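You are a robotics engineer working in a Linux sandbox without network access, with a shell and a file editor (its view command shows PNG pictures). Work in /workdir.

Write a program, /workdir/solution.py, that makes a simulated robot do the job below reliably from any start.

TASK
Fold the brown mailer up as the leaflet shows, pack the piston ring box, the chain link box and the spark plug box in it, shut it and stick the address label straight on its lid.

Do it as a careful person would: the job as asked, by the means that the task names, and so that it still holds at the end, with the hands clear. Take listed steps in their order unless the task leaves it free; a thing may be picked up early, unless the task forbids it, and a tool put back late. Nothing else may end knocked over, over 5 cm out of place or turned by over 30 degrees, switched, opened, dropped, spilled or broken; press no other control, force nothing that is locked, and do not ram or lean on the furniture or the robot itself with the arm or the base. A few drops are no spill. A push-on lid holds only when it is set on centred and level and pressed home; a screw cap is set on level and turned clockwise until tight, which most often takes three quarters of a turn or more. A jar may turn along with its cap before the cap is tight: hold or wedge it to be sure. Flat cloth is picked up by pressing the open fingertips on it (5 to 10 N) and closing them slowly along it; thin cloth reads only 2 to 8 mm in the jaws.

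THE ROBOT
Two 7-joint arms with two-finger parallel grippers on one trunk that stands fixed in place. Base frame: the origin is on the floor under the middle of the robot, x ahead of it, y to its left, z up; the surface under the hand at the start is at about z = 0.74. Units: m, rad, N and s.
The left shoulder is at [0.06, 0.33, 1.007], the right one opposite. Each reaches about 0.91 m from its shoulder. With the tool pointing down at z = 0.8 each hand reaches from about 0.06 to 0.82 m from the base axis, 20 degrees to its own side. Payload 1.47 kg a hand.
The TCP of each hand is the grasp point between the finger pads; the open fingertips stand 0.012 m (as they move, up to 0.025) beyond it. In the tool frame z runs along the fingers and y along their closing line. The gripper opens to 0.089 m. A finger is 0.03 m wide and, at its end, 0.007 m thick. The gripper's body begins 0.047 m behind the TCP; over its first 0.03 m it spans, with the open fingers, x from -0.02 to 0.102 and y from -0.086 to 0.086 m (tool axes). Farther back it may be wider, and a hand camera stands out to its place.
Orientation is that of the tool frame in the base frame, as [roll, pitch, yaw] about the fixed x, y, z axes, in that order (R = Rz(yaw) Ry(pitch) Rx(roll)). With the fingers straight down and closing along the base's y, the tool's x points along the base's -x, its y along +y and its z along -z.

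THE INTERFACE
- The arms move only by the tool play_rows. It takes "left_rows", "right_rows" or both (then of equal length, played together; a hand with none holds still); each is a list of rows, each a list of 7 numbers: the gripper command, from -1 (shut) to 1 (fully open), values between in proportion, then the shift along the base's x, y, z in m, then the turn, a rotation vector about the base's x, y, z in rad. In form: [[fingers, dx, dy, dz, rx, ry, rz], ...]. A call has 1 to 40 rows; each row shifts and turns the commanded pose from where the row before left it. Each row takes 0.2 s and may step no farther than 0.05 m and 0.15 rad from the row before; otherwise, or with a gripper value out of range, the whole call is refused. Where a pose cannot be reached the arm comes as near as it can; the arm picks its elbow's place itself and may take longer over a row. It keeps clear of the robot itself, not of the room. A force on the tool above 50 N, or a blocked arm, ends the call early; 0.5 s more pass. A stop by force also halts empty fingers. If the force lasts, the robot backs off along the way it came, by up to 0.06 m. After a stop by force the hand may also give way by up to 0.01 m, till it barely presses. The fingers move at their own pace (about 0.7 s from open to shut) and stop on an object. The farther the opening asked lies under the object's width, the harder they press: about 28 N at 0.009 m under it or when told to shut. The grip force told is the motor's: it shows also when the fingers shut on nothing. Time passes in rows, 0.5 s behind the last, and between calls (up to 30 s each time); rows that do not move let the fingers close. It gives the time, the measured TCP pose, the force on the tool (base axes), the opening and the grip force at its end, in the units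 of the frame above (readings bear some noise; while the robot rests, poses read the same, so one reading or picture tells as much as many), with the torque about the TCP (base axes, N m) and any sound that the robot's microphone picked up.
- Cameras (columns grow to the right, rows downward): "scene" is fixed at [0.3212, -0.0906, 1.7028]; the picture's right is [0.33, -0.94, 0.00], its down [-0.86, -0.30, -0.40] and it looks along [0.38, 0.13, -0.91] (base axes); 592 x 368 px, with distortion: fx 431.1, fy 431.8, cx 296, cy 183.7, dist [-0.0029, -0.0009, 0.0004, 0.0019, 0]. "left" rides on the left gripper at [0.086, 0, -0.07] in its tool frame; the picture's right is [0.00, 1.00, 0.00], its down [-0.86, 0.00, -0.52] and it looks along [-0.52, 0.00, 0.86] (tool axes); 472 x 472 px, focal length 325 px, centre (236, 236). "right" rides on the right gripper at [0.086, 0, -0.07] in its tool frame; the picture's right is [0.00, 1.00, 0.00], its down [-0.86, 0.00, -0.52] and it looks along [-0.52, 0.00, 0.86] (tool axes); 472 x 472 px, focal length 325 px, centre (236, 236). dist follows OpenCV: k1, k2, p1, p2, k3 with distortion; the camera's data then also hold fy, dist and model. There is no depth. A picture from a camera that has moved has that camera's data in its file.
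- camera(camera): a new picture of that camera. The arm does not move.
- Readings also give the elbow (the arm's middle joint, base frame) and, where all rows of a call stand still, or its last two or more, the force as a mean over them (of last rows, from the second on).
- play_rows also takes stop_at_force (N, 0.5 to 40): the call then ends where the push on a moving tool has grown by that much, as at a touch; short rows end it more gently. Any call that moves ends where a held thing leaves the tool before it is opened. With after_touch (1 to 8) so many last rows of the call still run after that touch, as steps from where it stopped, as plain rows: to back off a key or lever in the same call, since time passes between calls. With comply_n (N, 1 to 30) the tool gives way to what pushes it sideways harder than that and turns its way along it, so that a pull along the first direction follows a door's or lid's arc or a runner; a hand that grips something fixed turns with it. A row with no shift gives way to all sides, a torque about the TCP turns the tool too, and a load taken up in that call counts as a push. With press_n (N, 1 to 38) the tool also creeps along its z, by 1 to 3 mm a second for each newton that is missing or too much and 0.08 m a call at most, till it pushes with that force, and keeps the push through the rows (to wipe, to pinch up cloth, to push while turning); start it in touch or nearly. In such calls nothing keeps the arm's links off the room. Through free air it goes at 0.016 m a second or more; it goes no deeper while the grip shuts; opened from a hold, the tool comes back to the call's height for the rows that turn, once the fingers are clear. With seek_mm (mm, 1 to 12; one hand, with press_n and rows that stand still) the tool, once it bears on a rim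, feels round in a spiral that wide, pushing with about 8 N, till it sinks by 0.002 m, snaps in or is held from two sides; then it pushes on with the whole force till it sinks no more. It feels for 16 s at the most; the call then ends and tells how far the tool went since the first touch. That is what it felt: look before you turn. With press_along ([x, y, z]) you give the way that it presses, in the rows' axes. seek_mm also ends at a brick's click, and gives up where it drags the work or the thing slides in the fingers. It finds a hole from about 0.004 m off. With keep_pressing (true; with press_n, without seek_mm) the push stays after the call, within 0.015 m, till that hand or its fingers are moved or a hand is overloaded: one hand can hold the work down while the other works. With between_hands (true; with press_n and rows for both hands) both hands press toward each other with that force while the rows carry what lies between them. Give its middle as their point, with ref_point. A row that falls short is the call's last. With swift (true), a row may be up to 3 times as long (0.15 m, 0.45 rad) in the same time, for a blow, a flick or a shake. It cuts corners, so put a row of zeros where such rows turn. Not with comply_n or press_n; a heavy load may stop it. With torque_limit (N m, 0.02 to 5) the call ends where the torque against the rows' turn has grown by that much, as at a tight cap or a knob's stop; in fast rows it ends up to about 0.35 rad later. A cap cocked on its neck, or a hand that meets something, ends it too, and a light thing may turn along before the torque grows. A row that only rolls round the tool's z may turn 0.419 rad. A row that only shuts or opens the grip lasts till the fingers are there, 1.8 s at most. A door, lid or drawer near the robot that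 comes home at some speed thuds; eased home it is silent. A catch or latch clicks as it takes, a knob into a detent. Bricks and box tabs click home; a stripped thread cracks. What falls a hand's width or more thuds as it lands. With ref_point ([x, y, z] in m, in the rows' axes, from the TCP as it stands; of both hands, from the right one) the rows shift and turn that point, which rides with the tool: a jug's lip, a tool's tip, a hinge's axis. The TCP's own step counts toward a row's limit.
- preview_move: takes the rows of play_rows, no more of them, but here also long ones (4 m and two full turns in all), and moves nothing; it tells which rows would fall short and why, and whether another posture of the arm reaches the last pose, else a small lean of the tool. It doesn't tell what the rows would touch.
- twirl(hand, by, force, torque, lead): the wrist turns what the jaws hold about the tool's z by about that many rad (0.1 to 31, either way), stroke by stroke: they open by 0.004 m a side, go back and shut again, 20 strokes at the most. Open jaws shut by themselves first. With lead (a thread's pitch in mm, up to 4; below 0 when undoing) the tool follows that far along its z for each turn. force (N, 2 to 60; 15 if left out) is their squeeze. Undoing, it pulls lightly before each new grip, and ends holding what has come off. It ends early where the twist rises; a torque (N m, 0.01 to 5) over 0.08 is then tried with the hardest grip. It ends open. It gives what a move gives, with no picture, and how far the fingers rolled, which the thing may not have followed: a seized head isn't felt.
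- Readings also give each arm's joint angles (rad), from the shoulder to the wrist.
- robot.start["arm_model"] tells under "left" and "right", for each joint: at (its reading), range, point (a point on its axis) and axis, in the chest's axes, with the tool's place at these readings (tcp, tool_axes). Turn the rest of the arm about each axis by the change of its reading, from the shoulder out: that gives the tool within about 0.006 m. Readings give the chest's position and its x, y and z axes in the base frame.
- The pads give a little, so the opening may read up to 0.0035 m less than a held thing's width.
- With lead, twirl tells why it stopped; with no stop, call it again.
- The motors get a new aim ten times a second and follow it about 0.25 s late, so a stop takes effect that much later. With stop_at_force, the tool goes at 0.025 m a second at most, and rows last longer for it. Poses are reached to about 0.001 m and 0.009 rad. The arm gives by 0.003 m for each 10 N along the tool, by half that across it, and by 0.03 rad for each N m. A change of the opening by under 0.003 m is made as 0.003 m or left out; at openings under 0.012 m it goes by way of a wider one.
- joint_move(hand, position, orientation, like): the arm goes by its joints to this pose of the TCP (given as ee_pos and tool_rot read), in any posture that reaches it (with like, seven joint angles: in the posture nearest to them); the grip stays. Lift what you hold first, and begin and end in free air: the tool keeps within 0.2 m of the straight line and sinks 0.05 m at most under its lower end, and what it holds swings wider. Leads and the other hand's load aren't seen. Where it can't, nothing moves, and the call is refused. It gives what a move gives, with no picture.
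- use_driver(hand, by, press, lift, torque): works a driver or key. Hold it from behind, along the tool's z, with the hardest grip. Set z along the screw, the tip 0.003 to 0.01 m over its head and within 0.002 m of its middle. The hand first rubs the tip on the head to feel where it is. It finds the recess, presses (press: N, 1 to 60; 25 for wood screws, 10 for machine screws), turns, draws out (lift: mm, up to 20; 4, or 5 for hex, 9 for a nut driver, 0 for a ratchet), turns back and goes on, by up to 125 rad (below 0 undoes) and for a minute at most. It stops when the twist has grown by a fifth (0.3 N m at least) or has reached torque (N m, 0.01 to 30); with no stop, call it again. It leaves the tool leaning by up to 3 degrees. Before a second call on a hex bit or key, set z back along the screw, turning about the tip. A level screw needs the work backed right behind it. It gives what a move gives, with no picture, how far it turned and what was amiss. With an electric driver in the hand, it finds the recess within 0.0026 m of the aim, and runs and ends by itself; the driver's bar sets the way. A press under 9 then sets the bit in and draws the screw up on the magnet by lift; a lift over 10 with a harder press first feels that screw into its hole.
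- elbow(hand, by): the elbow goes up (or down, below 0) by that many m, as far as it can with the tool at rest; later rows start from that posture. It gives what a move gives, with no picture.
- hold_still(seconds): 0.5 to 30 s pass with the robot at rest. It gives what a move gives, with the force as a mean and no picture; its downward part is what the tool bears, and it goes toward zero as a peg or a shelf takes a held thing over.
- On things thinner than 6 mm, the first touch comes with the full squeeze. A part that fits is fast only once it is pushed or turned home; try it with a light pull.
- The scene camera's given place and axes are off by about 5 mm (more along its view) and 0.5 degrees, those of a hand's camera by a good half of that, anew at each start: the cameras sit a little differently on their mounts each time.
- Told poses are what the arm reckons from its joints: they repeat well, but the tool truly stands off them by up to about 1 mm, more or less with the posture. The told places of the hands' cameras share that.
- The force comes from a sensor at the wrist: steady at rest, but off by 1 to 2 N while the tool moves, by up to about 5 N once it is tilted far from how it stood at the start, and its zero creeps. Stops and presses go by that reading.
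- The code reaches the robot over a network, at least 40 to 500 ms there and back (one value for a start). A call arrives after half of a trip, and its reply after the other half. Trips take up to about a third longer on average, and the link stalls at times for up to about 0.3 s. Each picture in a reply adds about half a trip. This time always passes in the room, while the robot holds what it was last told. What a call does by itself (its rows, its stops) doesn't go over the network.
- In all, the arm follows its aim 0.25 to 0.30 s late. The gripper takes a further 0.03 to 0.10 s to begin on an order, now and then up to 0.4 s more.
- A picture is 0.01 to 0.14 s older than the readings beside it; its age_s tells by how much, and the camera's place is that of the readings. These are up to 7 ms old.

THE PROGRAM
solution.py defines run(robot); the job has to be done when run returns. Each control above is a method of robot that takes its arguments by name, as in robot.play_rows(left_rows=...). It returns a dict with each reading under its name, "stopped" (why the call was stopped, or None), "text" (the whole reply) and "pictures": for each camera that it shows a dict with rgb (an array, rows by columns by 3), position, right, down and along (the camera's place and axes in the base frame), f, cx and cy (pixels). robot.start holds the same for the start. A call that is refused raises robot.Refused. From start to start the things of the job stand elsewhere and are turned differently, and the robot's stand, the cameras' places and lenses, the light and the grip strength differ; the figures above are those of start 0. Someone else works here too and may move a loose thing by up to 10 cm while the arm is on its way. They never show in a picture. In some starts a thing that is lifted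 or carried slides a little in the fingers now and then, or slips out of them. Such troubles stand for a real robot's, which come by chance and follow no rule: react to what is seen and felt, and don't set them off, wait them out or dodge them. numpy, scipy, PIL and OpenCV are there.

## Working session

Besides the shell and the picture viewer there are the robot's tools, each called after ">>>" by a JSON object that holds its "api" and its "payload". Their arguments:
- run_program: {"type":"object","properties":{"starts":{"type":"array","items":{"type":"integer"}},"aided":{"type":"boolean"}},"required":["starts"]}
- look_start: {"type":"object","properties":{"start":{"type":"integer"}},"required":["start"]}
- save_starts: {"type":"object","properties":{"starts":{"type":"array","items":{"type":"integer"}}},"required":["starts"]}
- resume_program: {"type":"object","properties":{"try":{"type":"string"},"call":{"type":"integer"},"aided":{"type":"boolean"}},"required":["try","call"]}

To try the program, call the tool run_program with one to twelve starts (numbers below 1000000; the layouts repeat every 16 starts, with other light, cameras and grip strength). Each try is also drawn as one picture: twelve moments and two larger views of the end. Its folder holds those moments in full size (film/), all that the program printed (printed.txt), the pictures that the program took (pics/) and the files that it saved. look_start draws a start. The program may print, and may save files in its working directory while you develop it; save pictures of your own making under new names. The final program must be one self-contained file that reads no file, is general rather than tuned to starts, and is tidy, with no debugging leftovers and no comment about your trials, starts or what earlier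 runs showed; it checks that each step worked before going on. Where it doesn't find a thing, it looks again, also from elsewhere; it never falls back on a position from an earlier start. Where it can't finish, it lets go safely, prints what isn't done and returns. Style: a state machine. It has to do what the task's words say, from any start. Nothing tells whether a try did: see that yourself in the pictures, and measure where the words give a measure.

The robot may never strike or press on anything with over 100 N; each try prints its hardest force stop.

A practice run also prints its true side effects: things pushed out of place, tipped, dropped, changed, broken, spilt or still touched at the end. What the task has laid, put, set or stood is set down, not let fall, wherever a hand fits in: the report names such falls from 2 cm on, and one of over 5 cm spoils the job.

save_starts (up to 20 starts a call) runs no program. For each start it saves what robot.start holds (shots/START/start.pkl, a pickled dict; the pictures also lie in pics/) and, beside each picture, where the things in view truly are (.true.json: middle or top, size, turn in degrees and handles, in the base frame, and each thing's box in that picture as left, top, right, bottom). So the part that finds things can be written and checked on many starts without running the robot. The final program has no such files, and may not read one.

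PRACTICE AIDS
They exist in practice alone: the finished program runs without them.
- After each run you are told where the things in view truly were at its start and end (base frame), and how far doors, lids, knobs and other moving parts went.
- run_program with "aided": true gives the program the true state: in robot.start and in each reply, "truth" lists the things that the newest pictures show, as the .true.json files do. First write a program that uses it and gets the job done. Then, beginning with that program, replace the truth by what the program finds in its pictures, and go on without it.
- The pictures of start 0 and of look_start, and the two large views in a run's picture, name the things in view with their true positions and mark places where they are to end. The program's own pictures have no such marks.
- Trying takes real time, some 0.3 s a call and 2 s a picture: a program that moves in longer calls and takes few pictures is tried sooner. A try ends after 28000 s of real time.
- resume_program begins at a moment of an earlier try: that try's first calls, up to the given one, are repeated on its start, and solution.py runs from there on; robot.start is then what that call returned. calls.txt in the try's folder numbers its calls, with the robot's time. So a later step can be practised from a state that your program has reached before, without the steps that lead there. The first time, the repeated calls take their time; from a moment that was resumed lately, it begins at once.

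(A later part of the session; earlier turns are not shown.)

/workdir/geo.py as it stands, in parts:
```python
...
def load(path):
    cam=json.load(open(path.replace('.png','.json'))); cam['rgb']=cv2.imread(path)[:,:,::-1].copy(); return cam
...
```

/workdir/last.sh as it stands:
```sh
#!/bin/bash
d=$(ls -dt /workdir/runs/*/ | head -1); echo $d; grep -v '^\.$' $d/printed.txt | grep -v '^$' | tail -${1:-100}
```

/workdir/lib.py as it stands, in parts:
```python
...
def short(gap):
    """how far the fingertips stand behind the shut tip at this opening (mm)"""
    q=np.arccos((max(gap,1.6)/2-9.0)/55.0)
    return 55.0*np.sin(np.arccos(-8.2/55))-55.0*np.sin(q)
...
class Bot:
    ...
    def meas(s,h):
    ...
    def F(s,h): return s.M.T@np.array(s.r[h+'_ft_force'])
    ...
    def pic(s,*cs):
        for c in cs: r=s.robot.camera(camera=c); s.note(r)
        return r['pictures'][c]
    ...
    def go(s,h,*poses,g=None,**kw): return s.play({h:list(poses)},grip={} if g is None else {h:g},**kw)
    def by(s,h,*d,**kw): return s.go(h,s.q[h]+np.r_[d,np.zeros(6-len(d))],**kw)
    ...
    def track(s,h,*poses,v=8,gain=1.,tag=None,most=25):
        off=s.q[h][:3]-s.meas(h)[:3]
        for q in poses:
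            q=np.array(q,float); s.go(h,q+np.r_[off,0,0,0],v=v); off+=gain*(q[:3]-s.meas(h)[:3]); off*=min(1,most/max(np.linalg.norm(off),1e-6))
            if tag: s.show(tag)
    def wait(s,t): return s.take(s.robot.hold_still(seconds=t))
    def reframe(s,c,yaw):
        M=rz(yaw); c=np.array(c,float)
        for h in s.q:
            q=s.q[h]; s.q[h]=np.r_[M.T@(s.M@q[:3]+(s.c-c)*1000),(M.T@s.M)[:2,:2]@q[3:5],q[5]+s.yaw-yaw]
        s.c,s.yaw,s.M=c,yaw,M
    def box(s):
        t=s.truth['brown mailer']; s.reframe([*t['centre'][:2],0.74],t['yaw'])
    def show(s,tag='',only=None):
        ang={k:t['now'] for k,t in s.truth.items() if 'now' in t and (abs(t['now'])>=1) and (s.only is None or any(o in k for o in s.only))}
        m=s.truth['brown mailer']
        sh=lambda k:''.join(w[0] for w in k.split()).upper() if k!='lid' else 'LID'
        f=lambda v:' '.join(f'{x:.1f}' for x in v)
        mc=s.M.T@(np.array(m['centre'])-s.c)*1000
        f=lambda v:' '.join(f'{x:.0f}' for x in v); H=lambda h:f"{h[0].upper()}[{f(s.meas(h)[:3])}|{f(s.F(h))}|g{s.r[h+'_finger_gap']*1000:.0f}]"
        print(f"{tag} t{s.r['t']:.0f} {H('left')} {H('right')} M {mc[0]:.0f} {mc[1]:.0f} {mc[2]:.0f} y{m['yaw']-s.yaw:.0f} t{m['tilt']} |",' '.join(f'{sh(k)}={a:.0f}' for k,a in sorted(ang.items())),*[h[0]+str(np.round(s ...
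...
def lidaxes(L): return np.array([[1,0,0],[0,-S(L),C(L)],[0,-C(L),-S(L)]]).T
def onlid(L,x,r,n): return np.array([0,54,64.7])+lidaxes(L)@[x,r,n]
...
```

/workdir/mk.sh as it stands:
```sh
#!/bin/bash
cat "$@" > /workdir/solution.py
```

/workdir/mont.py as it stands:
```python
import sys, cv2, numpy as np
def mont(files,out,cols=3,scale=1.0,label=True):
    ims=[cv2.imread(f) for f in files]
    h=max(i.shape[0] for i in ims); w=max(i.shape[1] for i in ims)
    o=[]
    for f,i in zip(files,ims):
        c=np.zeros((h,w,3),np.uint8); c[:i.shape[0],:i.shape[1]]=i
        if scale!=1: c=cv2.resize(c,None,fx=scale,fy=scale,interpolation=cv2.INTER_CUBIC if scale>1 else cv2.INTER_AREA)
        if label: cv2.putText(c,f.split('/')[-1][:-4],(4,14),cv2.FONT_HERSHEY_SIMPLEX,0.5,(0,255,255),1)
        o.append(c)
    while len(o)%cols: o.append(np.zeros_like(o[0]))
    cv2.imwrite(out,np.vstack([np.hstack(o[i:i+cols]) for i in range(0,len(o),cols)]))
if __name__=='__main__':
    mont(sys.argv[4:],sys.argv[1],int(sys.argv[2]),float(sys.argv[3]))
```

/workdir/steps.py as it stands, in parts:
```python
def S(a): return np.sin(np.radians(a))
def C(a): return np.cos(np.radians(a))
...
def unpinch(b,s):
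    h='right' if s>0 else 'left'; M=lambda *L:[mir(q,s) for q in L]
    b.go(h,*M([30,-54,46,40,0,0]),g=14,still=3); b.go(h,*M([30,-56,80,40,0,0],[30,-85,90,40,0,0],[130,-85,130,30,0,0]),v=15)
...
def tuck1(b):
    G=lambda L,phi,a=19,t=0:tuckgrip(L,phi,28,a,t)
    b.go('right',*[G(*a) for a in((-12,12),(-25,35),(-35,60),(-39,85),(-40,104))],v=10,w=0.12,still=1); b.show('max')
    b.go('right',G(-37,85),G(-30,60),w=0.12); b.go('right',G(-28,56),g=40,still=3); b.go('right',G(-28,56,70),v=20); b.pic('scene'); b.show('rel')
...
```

```bash
cd /workdir; ./last.sh 40; ls runs/070*/ runs/070*/pics; tail -30 runs/070*/calls.txt
```

```text
/workdir/runs/070_start13/
max t757 L[-31 -53 47|-3 0 0|g3] R[28 104 155|2 -0 5|g3] M -1 1 2 y0 t0 | LLW=93 LID=-36 RLW=91 TF=102
rel t762 L[-30 -54 47|-0 -0 -0|g3] R[28 70 218|1 0 0|g40] M 1 -0 1 y0 t0 | LLW=93 LID=-21 RLW=91 TF=52
on t770 L[-30 -54 47|-0 -1 0|g3] R[14 27 180|-0 -0 3|g0] M 1 -0 1 y0 t0 | LLW=93 LID=-1 RLW=91 TF=75
free t779 L[-189 90 170|0 -0 -0|g88] R[14 27 180|1 -0 3|g0] M 0 1 1 y-2 t0 | LLW=91 LID=-1 RLW=91 TF=74
35 t782 L[-189 90 170|0 0 -1|g88] R[14 -39 134|0 -0 3|g0] M 1 2 1 y-1 t0 | LLW=91 LID=38 RLW=91 TF=78
fence t786 L[1 72 25|0 0 -0|g88] R[14 -39 134|0 -1 3|g0] M 1 1 1 y-1 t0 | LLW=91 LID=37 RLW=91 TF=78
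40 t790 L[1 72 25|1 2 -0|g89] R[14 -39 120|-1 -2 4|g0] M 1 2 1 y0 t0 | LLW=91 LID=42 RLW=91 TF=93
45 t791 L[1 72 25|1 3 -0|g89] R[15 -38 109|-0 -4 4|g0] M 1 2 1 y0 t0 | LLW=91 LID=46 RLW=91 TF=105
55 t793 L[1 72 25|1 3 -0|g89] R[16 -45 91|0 -3 4|g0] M 1 2 1 y0 t0 | LLW=91 LID=56 RLW=91 TF=107
62 t794 L[1 72 25|1 3 -0|g89] R[16 -48 79|1 -4 3|g0] M 1 2 1 y0 t0 | LLW=91 LID=61 RLW=91 TF=107
68 t796 L[0 72 25|1 4 -2|g89] R[15 -50 69|1 -4 3|g0] M 1 3 1 y0 t0 | LLW=91 LID=67 RLW=91 TF=106
off t798 L[1 71 25|0 1 -1|g88] R[14 -75 80|1 -1 2|g0] M 1 1 1 y0 t0 | LLW=91 LID=54 RLW=91 TF=82
   close 1 [ 1 71 25  0  0 90] [  5 -25 140   0   0   0]
   SHORT ['right hand out of reach, approached as far as the arm can: row 6 (row 6: the arm would meet the other arm; short by 0.007 m and 0.035 rad)'] [array([-0.3 , -0.24,  1.01,  2.4 ,  0.18,  0.79,  2.14])]
Traceback (most recent call last):
  File "solution.py", line 305, in run
    b=Bot(robot); b.only=('lid','tuck'); b.box(); tuck1(b); tuckin(b)
                                                            ~~~~~~^^^
  File "solution.py", line 299, in tuckin
    b.go('right',[5,-60,140,0,-10,0],[5,-25,140,0,0,0],w=0.12); b.go('left',[0,90,100,0,0,90],[-190,90,170,0,0,90]); b.pic('scene'); b.show('in')
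    ~~~~^^^^^^^^^^^^^^^^^^^^^^^^^^^^^^^^^^^^^^^^^^^^^^^^^^^^^^
  File "solution.py", line 104, in go
    def go(s,h,*poses,g=None,**kw): return s.play({h:list(poses)},grip={} if g is None else {h:g},**kw)
                                           ~~~~~~^^^^^^^^^^^^^^^^^^^^^^^^^^^^^^^^^^^^^^^^^^^^^^^^^^^^^^
  File "solution.py", line 98, in play
    if not why: print('   SHORT',[l[:300] for l in r['text'].split('\n') if 'out of reach' in l],[np.round(r[h+'_joint angles'],2) for h in hs]); assert s.lax
                                                                                                                                                         ^^^^^
AssertionError
runs/070_start13/:
calls.txt
film
film.png
pics
printed.txt
solution.py

runs/070_start13/pics:
415_scene.json
415_scene.png
420_scene.json
420_scene.png
427_scene.json
427_scene.png
430_scene.json
430_scene.png
336 730.4 s play_rows
337 731.3 s play_rows
338 740.0 s hold_still
339 744.3 s play_rows
340 746.2 s play_rows
341 748.3 s play_rows
342 750.6 s play_rows
343 750.8 s camera
344 756.6 s play_rows
345 758.6 s play_rows
346 761.1 s play_rows
347 762.5 s play_rows
348 762.7 s camera
349 764.5 s play_rows
350 766.1 s play_rows
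351 769.5 s play_rows
352 771.1 s play_rows
353 774.6 s play_rows
354 778.7 s play_rows
355 778.9 s camera
356 782.4 s play_rows
357 786.4 s play_rows
358 786.7 s camera
359 789.9 s play_rows
360 791.4 s play_rows
361 793.0 s play_rows
362 794.4 s play_rows
363 795.7 s play_rows
364 797.7 s play_rows
365 799.6 s play_rows
```

View /workdir/start0/pics/000_scene.png

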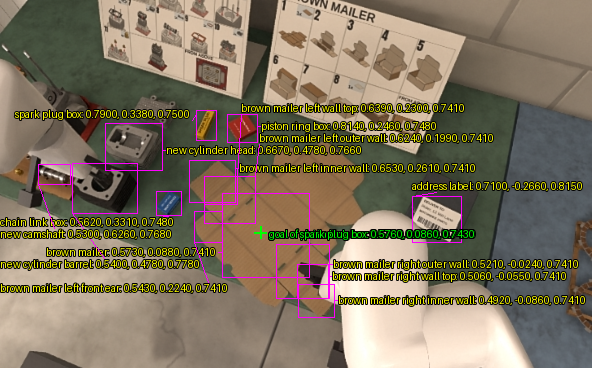

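```bash
cd /workdir
cat >> steps.py <<'E'
def flappt(L,phi,a,x=15): return onlid(L,x,104.4,0)+lidaxes(L+phi)@[0,a,-1.5]
def tipat(p,side,gap,lean):
    e=np.array([0,C(lean),-S(lean)]); u=np.array([0,S(lean),C(lean)])
    return np.r_[p-side*e*gap/2-u*short(gap),0,lean,0]
def near(L,phi,a,gap,lean=0):
    k=np.clip((90-L-phi-lean)/10+0.5,0,1)
    return tipat(flappt(L,phi,a)+[0,4.8*k,0],-1,gap,lean)
def claw(L,phi,a,r):
    p=flappt(L,phi,a); d=onlid(L,15,r,-1.5)-p; gap=np.linalg.norm(d)
    return tipat(p,-1,gap,-np.degrees(np.arctan2(d[2],d[1]))),gap
def tuckin2(b,a=37,r=58,top=111):
    g=claw(46,84,a,r)[1]; P=lambda L,phi:near(L,phi,a,g)
    b.go('right',P(-22,54)+[0,10,40,0,0,0],g=g,w=0.12); b.go('right',P(-24,52)+[0,3,3,0,0,0],v=10); b.go('right',P(-12,62),P(-5,82),v=6,still=1); b.show('on')
    unpinch(b,-1); b.go('left',[-230,-60,170,0,0,180],w=0.14,g=0); b.pic('scene'); b.show('free')
    b.go('right',P(10,84),P(22,84),P(35,84),claw(46,84,a,r)[0],v=8,still=1); b.show('46')
    for L,phi in((47,98),(49,top),(56,top),(62,top),(67,top)):
        q,g=claw(L,phi,a,r); b.go('right',q,gaps=[g],v=4,still=1); b.show(f'{L} {q[4]:.0f} {g:.0f}')
    far=lambda L,g,lean:tipat(onlid(L,15,r,-1.5),1,g,lean)
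    b.go('right',far(69,g,-10),v=4,still=1); b.show('turn')
    b.go('right',far(70,75,0),far(72,89,0),gaps=[75,89],v=4,still=1); b.pic('scene'); b.show('open')
    for L in(80,88,93,96,99):
        b.go('right',far(L,89,0),v=4,still=1); b.show(L)
        if b.F('right')[2]>15: break
    b.wait(15); b.show('held'); b.by('right',0,0,30,v=3); b.show('up'); b.by('right',150,0,70); b.wait(20); b.pic('scene'); b.show('end')
E
cat > e.py <<'E'
def run(robot):
    b=Bot(robot); b.only=('lid','tuck'); b.box(); tuck1(b); tuckin2(b)
E
./mk.sh lib.py steps.py e.py; python3 -c "
exec(open('solution.py').read())
for L,phi in((46,84),(47,98),(49,111),(56,111),(62,111),(67,111)): print(claw(L,phi,37,58),flappt(L,phi,37),flappt(L,phi,55.4))
"
```

```text
(array([ 15.    , -19.1387, 105.8751,   0.    ,   7.6142,   0.    ]), np.float64(64.29407384520172)) [ 15.     -50.4069 114.5883] [ 15.     -64.5021 102.761 ]
(array([ 15.    , -16.1581, 102.865 ,   0.    ,   1.0971,   0.    ]), np.float64(57.41939211013105)) [ 15.     -44.8044 106.4524] [ 15.     -55.3582  91.38  ]
(array([ 15.    , -13.6444,  99.6075,   0.    ,  -5.6424,   0.    ]), np.float64(50.310657786634145)) [ 15.    -38.856  98.937] [ 15.     -45.1491  81.6466]
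(array([ 15.    , -17.3944,  91.1035,   0.    , -12.6424,   0.    ]), np.float64(50.310657786634145)) [ 15.     -42.3363  87.3655] [ 15.     -46.4754  69.4371]
(array([ 15.    , -19.7632,  83.4962,   0.    , -18.6424,   0.    ]), np.float64(50.31065778663415)) [ 15.     -44.1777  77.1714] [ 15.     -46.4201  58.9086]
(array([ 15.    , -21.1207,  76.9958,   0.    , -23.6424,   0.    ]), np.float64(50.31065778663416)) [ 15.     -44.8911  68.5672] [ 15.     -45.5332  50.1784]
```

>>> {"api": "resume_program", "payload": {"try": "066_start13", "call": 343, "aided": true}}

```text
start 13: the program ran to its end; ended at 841 s after 31 calls; force stops 0; side effects: none; picture: runs/071_start13/film.png
truly, at the start (base frame, m): brown mailer middle [0.459, -0.053, 0.741], turned -94.0 degrees; piston ring box middle [0.447, 0.264, 0.748], turned -10.0 degrees; brown mailer inside top [0.463, -0.053, 0.743], turned -94.0 degrees; chain link box middle [0.726, 0.177, 0.748], turned 61.0 degrees; spark plug box middle [0.581, 0.235, 0.75], turned -64.0 degrees; address label middle [0.638, -0.281, 0.815], turned -114.0 degrees; brown mailer right outer wall middle [0.45, -0.175, 0.741], turned to -0.0 degrees (shut 90.0, open 0.0); brown mailer right wall top middle [0.447, -0.21, 0.741], turned to 0.0 degrees (shut 90.0, open 0.0); brown mailer right front ear middle [0.367, -0.158, 0.741], turned to -0.0 degrees (shut 90.0, open 0.0); brown mailer right inner wall middle [0.445, -0.244, 0.741], turned to 0.0 degrees (shut 90.0, open 0.0); brown mailer right back ear middle [0.535, -0.17, 0.741], turned to 0.0 degrees (shut 90.0, open 0.0); brown mailer front wall middle [0.374, -0.047, 0.741], turned to 0.0 degrees (shut 90.0, open 0.0); brown mailer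 left inner wall middle [0.473, 0.138, 0.741], turned to 0.0 degrees (shut 90.0, open 0.0); new cylinder barrel middle [0.44, 0.428, 0.778], turned -90.0 degrees; brown mailer back wall middle [0.544, -0.059, 0.741], turned to -0.0 degrees (shut 90.0, open 0.0); brown mailer left wall top middle [0.47, 0.104, 0.741], turned to 0.0 degrees (shut 90.0, open 0.0)
truly, at the end (base frame, m): brown mailer middle [0.452, -0.059, 0.741], turned -89.0 degrees; piston ring box middle [0.47, -0.033, 0.751], turned -90.0 degrees; spark plug box middle [0.421, -0.06, 0.753], turned -89.0 degrees; address label middle [0.638, -0.281, 0.815], turned -114.0 degrees; brown mailer right lid wing middle [0.449, -0.138, 0.815], turned to 90.9 degrees (shut 90.0, open 0.0); brown mailer right wall top middle [0.453, -0.147, 0.805], turned to 83.6 degrees (shut 90.0, open 0.0); brown mailer right outer wall middle [0.453, -0.15, 0.773], turned to 89.6 degrees (shut 90.0, open 0.0); brown mailer tuck flap middle [0.391, -0.06, 0.861], turned to 40.2 degrees (shut 90.0, open 0.0); brown mailer right inner wall middle [0.453, -0.143, 0.774], turned to 95.7 degrees (shut 90.0, open 0.0); brown mailer lid middle [0.461, -0.059, 0.834], turned to 54.1 degrees (shut 90.0, open 0.0); brown mailer front wall middle [0.398, -0.06, 0.773], turned to 90.9 degrees (shut 90.0, open 0.0); brown mailer left wall top middle [0.45, 0.029, 0.805], turned to 80.1 degrees (shut 90.0, open 0.0); brown mailer left outer wall middle [0.45, 0.032, 0.773], turned to 89.6 degrees (shut 90.0, open 0.0); brown mailer left inner wall middle [0.45, 0.025, 0.775], turned to 99.2 degrees (shut 90.0, open 0.0); brown mailer back wall middle [0.505, -0.058, 0.773], turned to 91.2 degrees (shut 90.0, open 0.0); new cylinder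 barrel middle [0.44, 0.428, 0.778], turned -90.0 degrees
truly, parts that move: brown mailer right outer wall turns from 90 (shut) to 0 (open) degrees: -0 at the start, -0 to 89.6 on the way, 89.6 at the end; brown mailer right wall top turns from 90 (shut) to 0 (open) degrees: 0 at the start, 0 to 83.7 on the way, 83.6 at the end; brown mailer right front ear turns from 90 (shut) to 0 (open) degrees: -0 at the start, -0 to -0 on the way, -0 at the end; brown mailer right inner wall turns from 90 (shut) to 0 (open) degrees: 0 at the start, 0 to 95.7 on the way, 95.7 at the end; brown mailer right back ear turns from 90 (shut) to 0 (open) degrees: 0 at the start, 0 to 0 on the way, 0 at the end; brown mailer front wall turns from 90 (shut) to 0 (open) degrees: 0 at the start, 0 to 91.2 on the way, 90.9 at the end; brown mailer left inner wall turns from 90 (shut) to 0 (open) degrees: 0 at the start, 0 to 99.2 on the way, 99.2 at the end; brown mailer back wall turns from 90 (shut) to 0 (open) degrees: -0 at the start, -0 to 91.2 on the way, 91.2 at the end
max t757 L[-31 -53 47|-3 0 0|g3] R[28 104 155|2 -0 5|g3] M -1 1 2 y0 t0 | LLW=93 LID=-36 RLW=91 TF=102
rel t762 L[-30 -54 47|-0 -0 -0|g3] R[28 70 218|1 0 0|g40] M 1 -0 1 y0 t0 | LLW=93 LID=-21 RLW=91 TF=52
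on t770 L[-30 -54 47|-0 -1 0|g3] R[14 64 174|0 -0 3|g64] M 1 -0 1 y0 t0 | LLW=93 LID=-1 RLW=91 TF=74
free t776 L[-230 -60 170|0 0 -1|g0] R[14 64 174|0 -0 3|g64] M 0 1 1 y-1 t0 | LLW=91 LID=-1 RLW=91 TF=74
46 t781 L[-230 -60 170|0 0 -1|g0] R[14 -19 106|-1 -1 2|g64] M 1 2 1 y-1 t0 | LLW=91 LID=51 RLW=91 TF=72
47 1 57 t782 L[-230 -60 170|0 -0 -1|g0] R[14 -16 103|0 -1 2|g58] M 0 11 1 y0 t0 | LLW=91 LID=54 RLW=91 TF=72
49 -6 50 t784 L[-230 -60 170|0 0 -0|g0] R[14 -13 100|0 -0 2|g51] M 0 23 1 y0 t0 | LLW=91 LID=57 RLW=91 TF=70
56 -13 50 t785 L[-230 -60 170|0 0 -0|g0] R[14 -18 91|0 -1 2|g51] M 0 25 1 y0 t0 | LLW=91 LID=64 RLW=91 TF=66
62 -19 50 t787 L[-230 -60 170|0 0 -0|g0] R[14 -19 83|1 0 2|g51] M 1 26 1 y0 t0 | LLW=91 LID=68 RLW=91 TF=65
67 -24 50 t788 L[-230 -60 170|0 0 -0|g0] R[14 -21 76|0 -0 2|g51] M 1 27 1 y0 t0 | LLW=91 LID=72 RLW=91 TF=64
turn t790 L[-230 -60 170|0 0 -0|g0] R[14 -23 81|1 -0 2|g51] M 0 27 1 y0 t0 | LLW=91 LID=73 RLW=91 TF=52
open t792 L[-230 -60 170|0 0 -0|g0] R[14 -45 71|-0 1 2|g89] M 0 21 1 y-1 t0 | LLW=91 LID=75 RLW=91 TF=51
80 t794 L[-230 -60 170|0 0 -0|g0] R[14 -47 64|-0 1 2|g89] M 0 20 1 y-1 t0 | LLW=91 LID=81 RLW=91 TF=51
88 t796 L[-230 -60 170|0 0 -0|g0] R[14 -47 57|0 0 5|g89] M 0 20 1 y-1 t0 | LLW=91 LID=86 RLW=91 TF=47
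93 t797 L[-230 -60 170|0 0 -0|g0] R[13 -45 53|0 2 8|g90] M 0 19 1 y-1 t0 | LLW=91 LID=86 RLW=91 TF=40
96 t798 L[-230 -60 170|0 0 -0|g0] R[13 -43 52|1 3 12|g90] M 0 19 1 y-1 t0 | LLW=91 LID=86 RLW=91 TF=39
99 t799 L[-230 -60 170|0 0 -0|g0] R[13 -41 51|2 4 16|g90] M 0 19 1 y-1 t0 | LLW=91 LID=87 RLW=91 TF=36
held t815 L[-230 -60 170|0 0 -0|g0] R[13 -42 51|1 4 15|g90] M 0 18 1 y-1 t0 | LLW=91 LID=87 RLW=91 TF=35
up t818 L[-230 -60 170|-0 0 -0|g0] R[14 -47 75|0 0 1|g89] M 0 18 1 y-1 t0 | LLW=91 LID=72 RLW=91 TF=40
end t840 L[-230 -60 170|-0 0 -0|g0] R[164 -48 145|0 -0 0|g89] M 7 15 1 y0 t0 | LLW=91 LID=54 RLW=91 TF=40
```

```bash
cd /workdir
python3 - <<'E'
s=open('steps.py').read(); s=s[:s.index('def tuckin2')]
s+='''def tuckin2(b,a=39,r=68,top=110):
    g=46; P=lambda L,phi,lean:near(L,phi,a,g,lean)
    b.go('right',P(-22,54,0)+[0,10,40,0,0,0],g=g,w=0.12); b.go('right',P(-24,52,0)+[0,3,3,0,0,0],v=10); b.go('right',P(-12,62,0),P(-5,82,0),v=6,still=1); b.show('on')
    unpinch(b,-1); b.go('left',[-190,-60,170,0,0,180],[-190,90,170,0,0,90],w=0.14,g=89); b.pic('scene'); b.show('free')
    b.go('right',P(10,84,-12),P(22,84,-24),P(35,84,-35),v=8,still=1); b.show('35')
    b.go('left',[0,95,120,0,0,90],[0,80,25,0,0,90],[0,71,25,0,0,90],v=20); b.pic('scene'); b.show('fence')
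    for L,phi,lean in((40,98,-35),(45,top,-35),(55,top,-35),(61,top,-33),(66,top,-30)):
        b.track('right',P(L,phi,lean),v=5,tag=L)
    far=lambda L,g,lean:tipat(onlid(L,15,r,-1.5),1,g,lean)
    b.go('right',far(70,g,-24),v=4,still=1); b.show('turn')
    b.go('right',far(74,60,-20),gaps=[60],v=4,still=1); b.pic('scene'); b.show('open')
    b.go('left',[0,95,40,0,0,90],[-190,95,120,0,0,90]); b.show('left')
    b.go('right',far(77,70,-5),far(80,89,0),gaps=[70,89],v=4,still=1); b.show('80')
    for L in(88,93,96,99):
        b.go('right',far(L,89,0),v=4,still=1); b.show(L)
        if b.F('right')[2]>15: break
    b.wait(15); b.show('held'); b.by('right',0,0,30,v=3); b.show('up'); b.by('right',0,0,40); b.by('right',150,0,30); b.wait(20); b.pic('scene'); b.show('end')
'''
open('steps.py','w').write(s)
E
./mk.sh lib.py steps.py e.py
```

```text
(no output)
```

>>> {"api": "resume_program", "payload": {"try": "066_start13", "call": 343, "aided": true}}

```text
start 13: the program ran to its end; ended at 851 s after 35 calls; force stops 0; side effects: none; picture: runs/072_start13/film.png
truly, at the start (base frame, m): brown mailer middle [0.459, -0.053, 0.741], turned -94.0 degrees; piston ring box middle [0.447, 0.264, 0.748], turned -10.0 degrees; brown mailer inside top [0.463, -0.053, 0.743], turned -94.0 degrees; chain link box middle [0.726, 0.177, 0.748], turned 61.0 degrees; spark plug box middle [0.581, 0.235, 0.75], turned -64.0 degrees; address label middle [0.638, -0.281, 0.815], turned -114.0 degrees; brown mailer right outer wall middle [0.45, -0.175, 0.741], turned to -0.0 degrees (shut 90.0, open 0.0); brown mailer right wall top middle [0.447, -0.21, 0.741], turned to 0.0 degrees (shut 90.0, open 0.0); brown mailer right front ear middle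 [0.367, -0.158, 0.741], turned to -0.0 degrees (shut 90.0, open 0.0); brown mailer right inner wall middle [0.445, -0.244, 0.741], turned to 0.0 degrees (shut 90.0, open 0.0); brown mailer right back ear middle [0.535, -0.17, 0.741], turned to 0.0 degrees (shut 90.0, open 0.0); brown mailer front wall middle [0.374, -0.047, 0.741], turned to 0.0 degrees (shut 90.0, open 0.0); brown mailer left inner wall middle [0.473, 0.138, 0.741], turned to 0.0 degrees (shut 90.0, open 0.0); new cylinder barrel middle [0.44, 0.428, 0.778], turned -90.0 degrees; brown mailer back wall middle [0.544, -0.059, 0.741], turned to -0.0 degrees (shut 90.0, open 0.0); brown mailer left wall top middle [0.47, 0.104, 0.741], turned to 0.0 degrees (shut 90.0, open 0.0)
truly, at the end (base frame, m): brown mailer middle [0.432, -0.053, 0.741], turned -89.0 degrees; address label middle [0.638, -0.281, 0.815], turned -114.0 degrees; brown mailer right wall top middle [0.433, -0.14, 0.805], turned to 83.6 degrees (shut 90.0, open 0.0); brown mailer right outer wall middle [0.433, -0.144, 0.773], turned to 89.6 degrees (shut 90.0, open 0.0); brown mailer left wall top middle [0.431, 0.035, 0.805], turned to 80.0 degrees (shut 90.0, open 0.0); brown mailer right lid wing middle [0.434, -0.132, 0.779], turned to 91.0 degrees (shut 90.0, open 0.0); brown mailer right inner wall middle [0.433, -0.137, 0.774], turned to 95.7 degrees (shut 90.0, open 0.0); brown mailer left outer wall middle [0.431, 0.038, 0.773], turned to 89.6 degrees (shut 90.0, open 0.0); brown mailer left inner wall middle [0.431, 0.031, 0.775], turned to 99.2 degrees (shut 90.0, open 0.0); brown mailer lid middle [0.433, -0.053, 0.802], turned to 91.4 degrees (shut 90.0, open 0.0); brown mailer front wall middle [0.378, -0.053,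 0.773], turned to 89.3 degrees (shut 90.0, open 0.0); brown mailer tuck flap middle [0.381, -0.053, 0.772], turned to 88.2 degrees (shut 90.0, open 0.0); brown mailer back wall middle [0.486, -0.052, 0.773], turned to 91.1 degrees (shut 90.0, open 0.0); new cylinder barrel middle [0.44, 0.428, 0.778], turned -90.0 degrees; label feeder middle [0.682, -0.301, 0.777], turned -114.0 degrees; finned cam cover middle [0.685, 0.433, 0.752], turned -90.0 degrees
truly, parts that move: brown mailer right outer wall turns from 90 (shut) to 0 (open) degrees: -0 at the start, -0 to 89.6 on the way, 89.6 at the end; brown mailer right wall top turns from 90 (shut) to 0 (open) degrees: 0 at the start, 0 to 83.7 on the way, 83.6 at the end; brown mailer right front ear turns from 90 (shut) to 0 (open) degrees: -0 at the start, -0 to -0 on the way, -0 at the end; brown mailer right inner wall turns from 90 (shut) to 0 (open) degrees: 0 at the start, 0 to 95.7 on the way, 95.7 at the end; brown mailer right back ear turns from 90 (shut) to 0 (open) degrees: 0 at the start, 0 to 0 on the way, 0 at the end; brown mailer front wall turns from 90 (shut) to 0 (open) degrees: 0 at the start, 0 to 90.5 on the way, 89.3 at the end; brown mailer left inner wall turns from 90 (shut) to 0 (open) degrees: 0 at the start, 0 to 99.2 on the way, 99.2 at the end; brown mailer back wall turns from 90 (shut) to 0 (open) degrees: -0 at the start, -0 to 91.2 on the way, 91.1 at the end
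max t757 L[-31 -54 47|-2 1 -1|g3] R[28 105 155|2 -1 4|g3] M -1 1 2 y0 t0 | LLW=93 LID=-36 RLW=91 TF=102
rel t762 L[-30 -54 47|-0 -1 -1|g3] R[27 70 219|1 0 0|g40] M 1 -0 2 y0 t0 | LLW=93 LID=-21 RLW=91 TF=52
on t770 L[-30 -54 47|-0 -1 -1|g3] R[14 53 179|-0 0 3|g46] M 0 0 1 y0 t0 | LLW=93 LID=-2 RLW=91 TF=75
free t779 L[-189 90 171|0 0 -0|g88] R[14 53 178|-0 -0 3|g46] M 0 0 1 y-1 t0 | LLW=92 LID=-2 RLW=91 TF=76
35 t783 L[-189 90 171|0 0 -0|g88] R[15 -16 145|0 -1 3|g46] M 1 4 1 y0 t0 | LLW=92 LID=39 RLW=91 TF=78
   close 3 [ 0 71 25  0  0 90] [ 15 -16 145   0 -35   0]
fence t787 L[0 72 25|0 2 0|g89] R[14 -16 145|-0 -1 3|g46] M 1 2 1 y0 t0 | LLW=92 LID=38 RLW=91 TF=81
   close 6 [ 0 72 25  0  0 90] [ 15 -19 137   0 -35   0]
40 t789 L[0 72 25|-0 3 0|g89] R[14 -21 130|-0 -2 3|g46] M 1 2 1 y0 t0 | LLW=92 LID=45 RLW=91 TF=89
   close 5 [ 0 72 25  0  0 90] [ 16 -18 115   0 -35   0]
45 t790 L[0 72 25|-0 3 -0|g89] R[15 -20 116|-0 -4 4|g46] M 1 2 1 y0 t0 | LLW=92 LID=51 RLW=91 TF=104
55 t792 L[0 72 25|1 4 -0|g89] R[15 -23 99|-1 -3 4|g46] M 1 2 1 y0 t0 | LLW=92 LID=58 RLW=91 TF=107
61 t793 L[0 72 25|-0 3 0|g89] R[16 -24 88|0 -3 3|g46] M 1 2 1 y0 t0 | LLW=92 LID=63 RLW=91 TF=108
66 t794 L[0 72 25|0 4 -0|g89] R[16 -25 78|1 -3 3|g47] M 1 2 1 y0 t0 | LLW=92 LID=65 RLW=91 TF=107
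turn t796 L[1 70 24|0 0 -0|g88] R[14 -29 79|1 1 3|g46] M 1 -0 1 y0 t0 | LLW=92 LID=67 RLW=91 TF=105
open t797 L[1 71 25|0 0 -0|g88] R[14 -38 72|1 -0 3|g60] M 1 -2 1 y0 t0 | LLW=92 LID=70 RLW=91 TF=103
left t800 L[-189 95 120|0 -0 -0|g88] R[14 -38 71|1 -0 4|g60] M 1 -2 1 y0 t0 | LLW=92 LID=70 RLW=91 TF=103
80 t802 L[-189 95 120|0 0 -0|g88] R[14 -56 67|1 1 3|g89] M 1 -4 1 y0 t0 | LLW=92 LID=76 RLW=91 TF=100
88 t804 L[-189 95 120|0 0 -0|g88] R[14 -58 57|-1 -0 3|g89] M 1 -4 1 y0 t0 | LLW=92 LID=86 RLW=91 TF=94
93 t805 L[-189 95 120|0 0 -0|g88] R[14 -58 51|0 -1 3|g89] M 1 -4 1 y0 t0 | LLW=92 LID=91 RLW=91 TF=88
96 t806 L[-189 95 120|0 0 -0|g88] R[14 -56 50|1 1 6|g90] M 1 -4 1 y0 t0 | LLW=92 LID=92 RLW=91 TF=88
99 t808 L[-189 95 120|0 0 -0|g88] R[14 -53 48|1 3 9|g90] M 1 -4 1 y0 t0 | LLW=92 LID=91 RLW=91 TF=88
held t823 L[-189 95 120|0 0 -0|g88] R[14 -54 47|1 2 10|g90] M 1 -5 1 y0 t0 | LLW=92 LID=91 RLW=91 TF=88
up t826 L[-189 95 120|0 0 -0|g88] R[14 -58 73|0 0 0|g88] M 1 -5 1 y0 t0 | LLW=92 LID=91 RLW=91 TF=88
end t850 L[-189 95 120|0 0 -0|g88] R[164 -58 143|0 -0 0|g88] M 1 -5 1 y0 t0 | LLW=92 LID=91 RLW=91 TF=88
```

View /workdir/runs/072_start13/film.png

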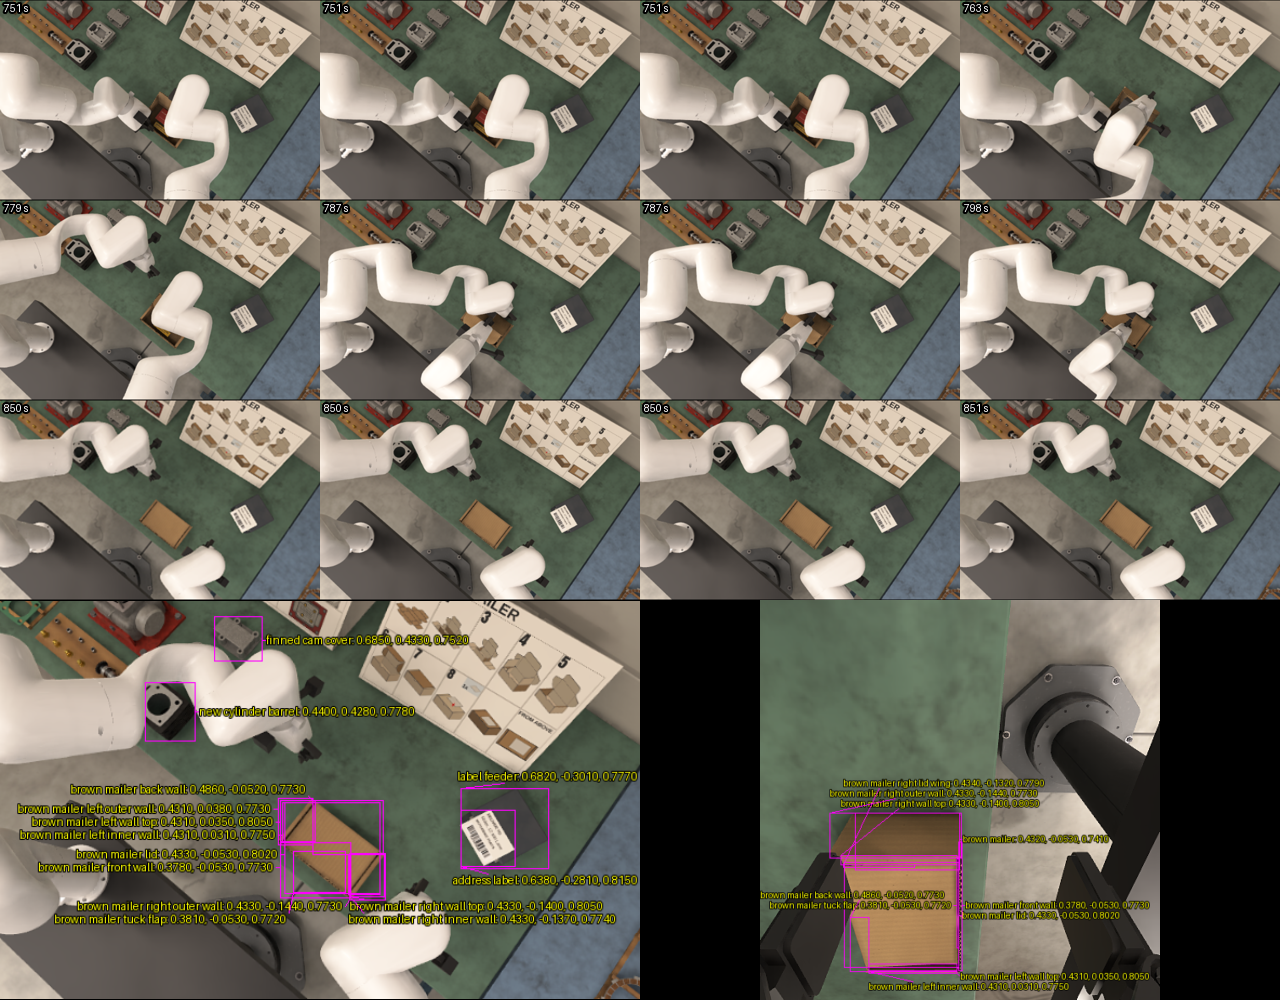

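```bash
cd /workdir; tail -3 runs/072*/calls.txt; ls runs/072*/pics; python3 - <<'E'
import json
for n in range(16):
    T=json.load(open(f'shots/{n}/pics/000_scene.true.json'))['things']
    for t in T:
        if 'label' in t['name']: print(n,{k:v for k,v in t.items() if k not in('box',)})
E
```

```text
376 829.4 s play_rows
377 850.1 s hold_still
378 850.4 s camera
416_scene.json
416_scene.png
421_scene.json
421_scene.png
428_scene.json
428_scene.png
431_scene.json
431_scene.png
439_scene.json
439_scene.png
452_scene.json
452_scene.png
0 {'name': 'address label', 'centre': [0.71, -0.266, 0.815], 'size': [0.09, 0.07, 0.0], 'yaw': -100.0, 'tilt': 0, 'foot_top_z': [0.815, 0.816]}
1 {'name': 'address label', 'centre': [0.594, -0.346, 0.815], 'size': [0.09, 0.07, 0.0], 'yaw': -84.0, 'tilt': 0, 'foot_top_z': [0.815, 0.816]}
2 {'name': 'address label', 'centre': [0.588, -0.335, 0.815], 'size': [0.09, 0.07, 0.0], 'yaw': -90.0, 'tilt': 0, 'foot_top_z': [0.815, 0.816]}
3 {'name': 'address label', 'centre': [0.636, -0.201, 0.815], 'size': [0.09, 0.07, 0.0], 'yaw': -124.0, 'tilt': 0, 'foot_top_z': [0.815, 0.816]}
3 {'name': 'label feeder', 'centre': [0.676, -0.228, 0.777], 'size': [0.12, 0.118, 0.075], 'yaw': -124.0, 'tilt': 0, 'foot_top_z': [0.74, 0.815]}
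4 {'name': 'address label', 'centre': [0.555, -0.32, 0.815], 'size': [0.09, 0.07, 0.0], 'yaw': -98.0, 'tilt': 0, 'foot_top_z': [0.815, 0.816]}
5 {'name': 'address label', 'centre': [0.577, -0.332, 0.815], 'size': [0.09, 0.07, 0.0], 'yaw': -113.0, 'tilt': 0, 'foot_top_z': [0.815, 0.816]}
6 {'name': 'address label', 'centre': [0.746, -0.373, 0.815], 'size': [0.09, 0.07, 0.0], 'yaw': -63.0, 'tilt': 0, 'foot_top_z': [0.815, 0.816]}
7 {'name': 'address label', 'centre': [0.692, -0.225, 0.815], 'size': [0.09, 0.07, 0.0], 'yaw': -80.0, 'tilt': 0, 'foot_top_z': [0.815, 0.816]}
8 {'name': 'address label', 'centre': [0.713, -0.229, 0.815], 'size': [0.09, 0.07, 0.0], 'yaw': -103.0, 'tilt': 0, 'foot_top_z': [0.815, 0.816]}
8 {'name': 'label feeder', 'centre': [0.759, -0.24, 0.777], 'size': [0.12, 0.118, 0.075], 'yaw': -103.0, 'tilt': 0, 'foot_top_z': [0.74, 0.815]}
9 {'name': 'address label', 'centre': [0.66, -0.214, 0.815], 'size': [0.09, 0.07, 0.0], 'yaw': -121.0, 'tilt': 0, 'foot_top_z': [0.815, 0.816]}
10 {'name': 'address label', 'centre': [0.534, -0.377, 0.815], 'size': [0.09, 0.07, 0.0], 'yaw': -95.0, 'tilt': 0, 'foot_top_z': [0.815, 0.816]}
10 {'name': 'label feeder', 'centre': [0.582, -0.381, 0.777], 'size': [0.12, 0.118, 0.075], 'yaw': -95.0, 'tilt': 0, 'foot_top_z': [0.74, 0.815]}
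11 {'name': 'address label', 'centre': [0.642, -0.333, 0.815], 'size': [0.09, 0.07, 0.0], 'yaw': -122.0, 'tilt': 0, 'foot_top_z': [0.815, 0.816]}
11 {'name': 'label feeder', 'centre': [0.683, -0.359, 0.777], 'size': [0.12, 0.118, 0.075], 'yaw': -122.0, 'tilt': 0, 'foot_top_z': [0.74, 0.815]}
12 {'name': 'address label', 'centre': [0.699, -0.335, 0.815], 'size': [0.09, 0.07, 0.0], 'yaw': -56.0, 'tilt': 0, 'foot_top_z': [0.815, 0.816]}
13 {'name': 'address label', 'centre': [0.638, -0.281, 0.815], 'size': [0.09, 0.07, 0.0], 'yaw': -114.0, 'tilt': 0, 'foot_top_z': [0.815, 0.816]}
14 {'name': 'address label', 'centre': [0.582, -0.234, 0.815], 'size': [0.09, 0.07, 0.0], 'yaw': -118.0, 'tilt': 0, 'foot_top_z': [0.815, 0.816]}
14 {'name': 'label feeder', 'centre': [0.625, -0.257, 0.777], 'size': [0.12, 0.118, 0.075], 'yaw': -118.0, 'tilt': 0, 'foot_top_z': [0.74, 0.815]}
15 {'name': 'address label', 'centre': [0.692, -0.324, 0.815], 'size': [0.09, 0.07, 0.0], 'yaw': -97.0, 'tilt': 0, 'foot_top_z': [0.815, 0.816]}
```

```bash
cd /workdir; cat >> steps.py <<'E'
def labelframe(b):
    t=b.truth['address label']; b.reframe([*t['centre'][:2],0.74],t['yaw'])
def lab(b,tag):
    t=b.truth['address label']; print(tag,b.M.T@(np.array(t['centre'])-b.c)*1000,t['yaw'],t['tilt'],t['size'],t['foot_top_z'],'R',np.round(b.meas('right')),np.round(b.F('right'),1),b.r['right_finger_gap'],np.round(b.r['right_joint angles'],1))
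E
cat > e.py <<'E'
def run(robot):
    b=Bot(robot); b.box(); b.only=('lid',); b.pic('scene'); labelframe(b)
    b.go('right',[-30,-60,190,0,0,0],g=20,w=0.14); b.pic('right'); lab(b,'top')
    b.go('right',[0,-90,150,0,-40,0],[0,-70,85,0,-80,0],w=0.14); b.pic('right','scene'); lab(b,'side')
    b.go('right',[0,-45,76,0,-85,0]); b.pic('right'); lab(b,'side')
E
./mk.sh lib.py steps.py e.py
```

```text
(no output)
```

>>> {"api": "resume_program", "payload": {"try": "072_start13", "call": 378, "aided": true}}

```text
start 13: the program crashed; ended at 858 s after 7 calls; force stops 0; side effects: none; picture: runs/073_start13/film.png
truly, at the start (base frame, m): brown mailer middle [0.459, -0.053, 0.741], turned -94.0 degrees; piston ring box middle [0.447, 0.264, 0.748], turned -10.0 degrees; brown mailer inside top [0.463, -0.053, 0.743], turned -94.0 degrees; chain link box middle [0.726, 0.177, 0.748], turned 61.0 degrees; spark plug box middle [0.581, 0.235, 0.75], turned -64.0 degrees; address label middle [0.638, -0.281, 0.815], turned -114.0 degrees; brown mailer right outer wall middle [0.45, -0.175, 0.741], turned to -0.0 degrees (shut 90.0, open 0.0); brown mailer right wall top middle [0.447, -0.21, 0.741], turned to 0.0 degrees (shut 90.0, open 0.0); brown mailer right front ear middle [0.367, -0.158, 0.741], turned to -0.0 degrees (shut 90.0, open 0.0); brown mailer right inner wall middle [0.445, -0.244, 0.741], turned to 0.0 degrees (shut 90.0, open 0.0); brown mailer right back ear middle [0.535, -0.17, 0.741], turned to 0.0 degrees (shut 90.0, open 0.0); brown mailer front wall middle [0.374, -0.047, 0.741], turned to 0.0 degrees (shut 90.0, open 0.0); brown mailer left inner wall middle [0.473, 0.138, 0.741], turned to 0.0 degrees (shut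 90.0, open 0.0); new cylinder barrel middle [0.44, 0.428, 0.778], turned -90.0 degrees; brown mailer back wall middle [0.544, -0.059, 0.741], turned to -0.0 degrees (shut 90.0, open 0.0); brown mailer left wall top middle [0.47, 0.104, 0.741], turned to 0.0 degrees (shut 90.0, open 0.0)
truly, at the end (base frame, m): brown mailer middle [0.436, -0.051, 0.741], turned -87.0 degrees; address label middle [0.638, -0.281, 0.815], turned -114.0 degrees; label feeder middle [0.682, -0.301, 0.777], turned -114.0 degrees; brown mailer left wall top middle [0.432, 0.037, 0.805], turned to 80.0 degrees (shut 90.0, open 0.0); brown mailer right wall top middle [0.44, -0.139, 0.805], turned to 83.5 degrees (shut 90.0, open 0.0); brown mailer right inner wall middle [0.439, -0.135, 0.774], turned to 95.8 degrees (shut 90.0, open 0.0); brown mailer right lid wing middle [0.44, -0.13, 0.779], turned to 91.0 degrees (shut 90.0, open 0.0); brown mailer left outer wall middle [0.431, 0.04, 0.773], turned to 89.6 degrees (shut 90.0, open 0.0); brown mailer left inner wall middle [0.432, 0.033, 0.775], turned to 99.2 degrees (shut 90.0, open 0.0); brown mailer back wall middle [0.489, -0.049, 0.773], turned to 91.1 degrees (shut 90.0, open 0.0); brown mailer lid middle [0.436, -0.051, 0.802], turned to 91.4 degrees (shut 90.0, open 0.0); brown mailer tuck flap middle [0.384, -0.053, 0.772], turned to 88.2 degrees (shut 90.0, open 0.0); brown mailer front wall middle [0.381, -0.053, 0.773], turned to 89.3 degrees (shut 90.0, open 0.0); new cylinder barrel middle [0.44, 0.428, 0.778], turned -90.0 degrees; finned cam cover middle [0.685, 0.433, 0.752], turned -90.0 degrees; mailer leaflet middle [0.895, -0.056, 0.873], turned -86.0 degrees
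truly, parts that move: brown mailer right outer wall turns from 90 (shut) to 0 (open) degrees: -0 at the start, -0 to 89.6 on the way, 89.6 at the end; brown mailer right wall top turns from 90 (shut) to 0 (open) degrees: 0 at the start, 0 to 83.7 on the way, 83.5 at the end; brown mailer right front ear turns from 90 (shut) to 0 (open) degrees: -0 at the start, -0 to -0 on the way, -0 at the end; brown mailer right inner wall turns from 90 (shut) to 0 (open) degrees: 0 at the start, 0 to 95.8 on the way, 95.8 at the end; brown mailer right back ear turns from 90 (shut) to 0 (open) degrees: 0 at the start, 0 to 0 on the way, 0 at the end; brown mailer front wall turns from 90 (shut) to 0 (open) degrees: 0 at the start, 0 to 90.5 on the way, 89.3 at the end; brown mailer left inner wall turns from 90 (shut) to 0 (open) degrees: 0 at the start, 0 to 99.2 on the way, 99.2 at the end; brown mailer back wall turns from 90 (shut) to 0 (open) degrees: -0 at the start, -0 to 91.2 on the way, 91.1 at the end
top [ 0.  0. 75.] -114.0 0 [0.09, 0.07, 0.0] [0.815, 0.816] R [-30. -60. 189.  -0.   0.   0.] [0.4 0.1 0.7] 0.02 [ 1.2  0.6 -1.3  1.7  0.6  1.3  1.8]
side [ 0.  0. 75.] -114.0 0 [0.09, 0.07, 0.0] [0.815, 0.816] R [ -0. -70.  86.   0. -80.   0.] [0.8 0.5 0.7] 0.02 [ 1.6  1.3 -0.8  2.4  1.2 -0.7  2.1]
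   STOPPED stopped in row 1 (right hand): the arm was blocked (hand on something outside); the comman
stop t858 L[-339 -271 120|0 0 -1|g88] R[0 -59 85|1 0 1|g20] M -128 -278 1 y27 t0 | LLW=92 LID=91 RLW=91
Traceback (most recent call last):
  File "solution.py", line 339, in run
    b.go('right',[0,-45,76,0,-85,0]); b.pic('right'); lab(b,'side')
    ~~~~^^^^^^^^^^^^^^^^^^^^^^^^^^^^
  File "solution.py", line 104, in go
    def go(s,h,*poses,g=None,**kw): return s.play({h:list(poses)},grip={} if g is None else {h:g},**kw)
                                           ~~~~~~^^^^^^^^^^^^^^^^^^^^^^^^^^^^^^^^^^^^^^^^^^^^^^^^^^^^^^
  File "solution.py", line 82, in play
    r=s.take(s.robot.play_rows(**{h+'_rows':s.rows(s.q[h],seq[h][a:a+40],gs[h][a:a+40]) for h in hs},**kw))
  File "solution.py", line 53, in take
    if r.get('stopped') and 'as was asked' not in r['stopped']: print('   STOPPED',r['stopped'][:90]); 'held thing' in r['stopped'] or s.show('stop'); assert s.lax or 'held thing' in r['stopped']
                                                                                                                                                              ^^^^^^^^^^^^^^^^^^^^^^^^^^^^^^^^^^^^^
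AssertionError
```

```bash
cd /workdir; ls runs/073*/pics; python3 mont.py tmp/m.png 2 1.4 runs/073*/pics/*right.png $(ls runs/073*/pics/*scene.png | tail -1) $(ls runs/073*/film/* | tail -3 | head -1); ls runs/073*/film
```

```text
454_scene.json
454_scene.png
455_scene.json
455_scene.png
457_right.json
457_right.png
459_right.json
459_right.png
460_scene.json
460_scene.png
00_751s.png
01_790s.png
02_790s.png
03_850s.png
04_850s.png
05_850s.png
06_850s.png
07_851s.png
08_851s.png
09_857s.png
10_857s.png
11_858s.png
```

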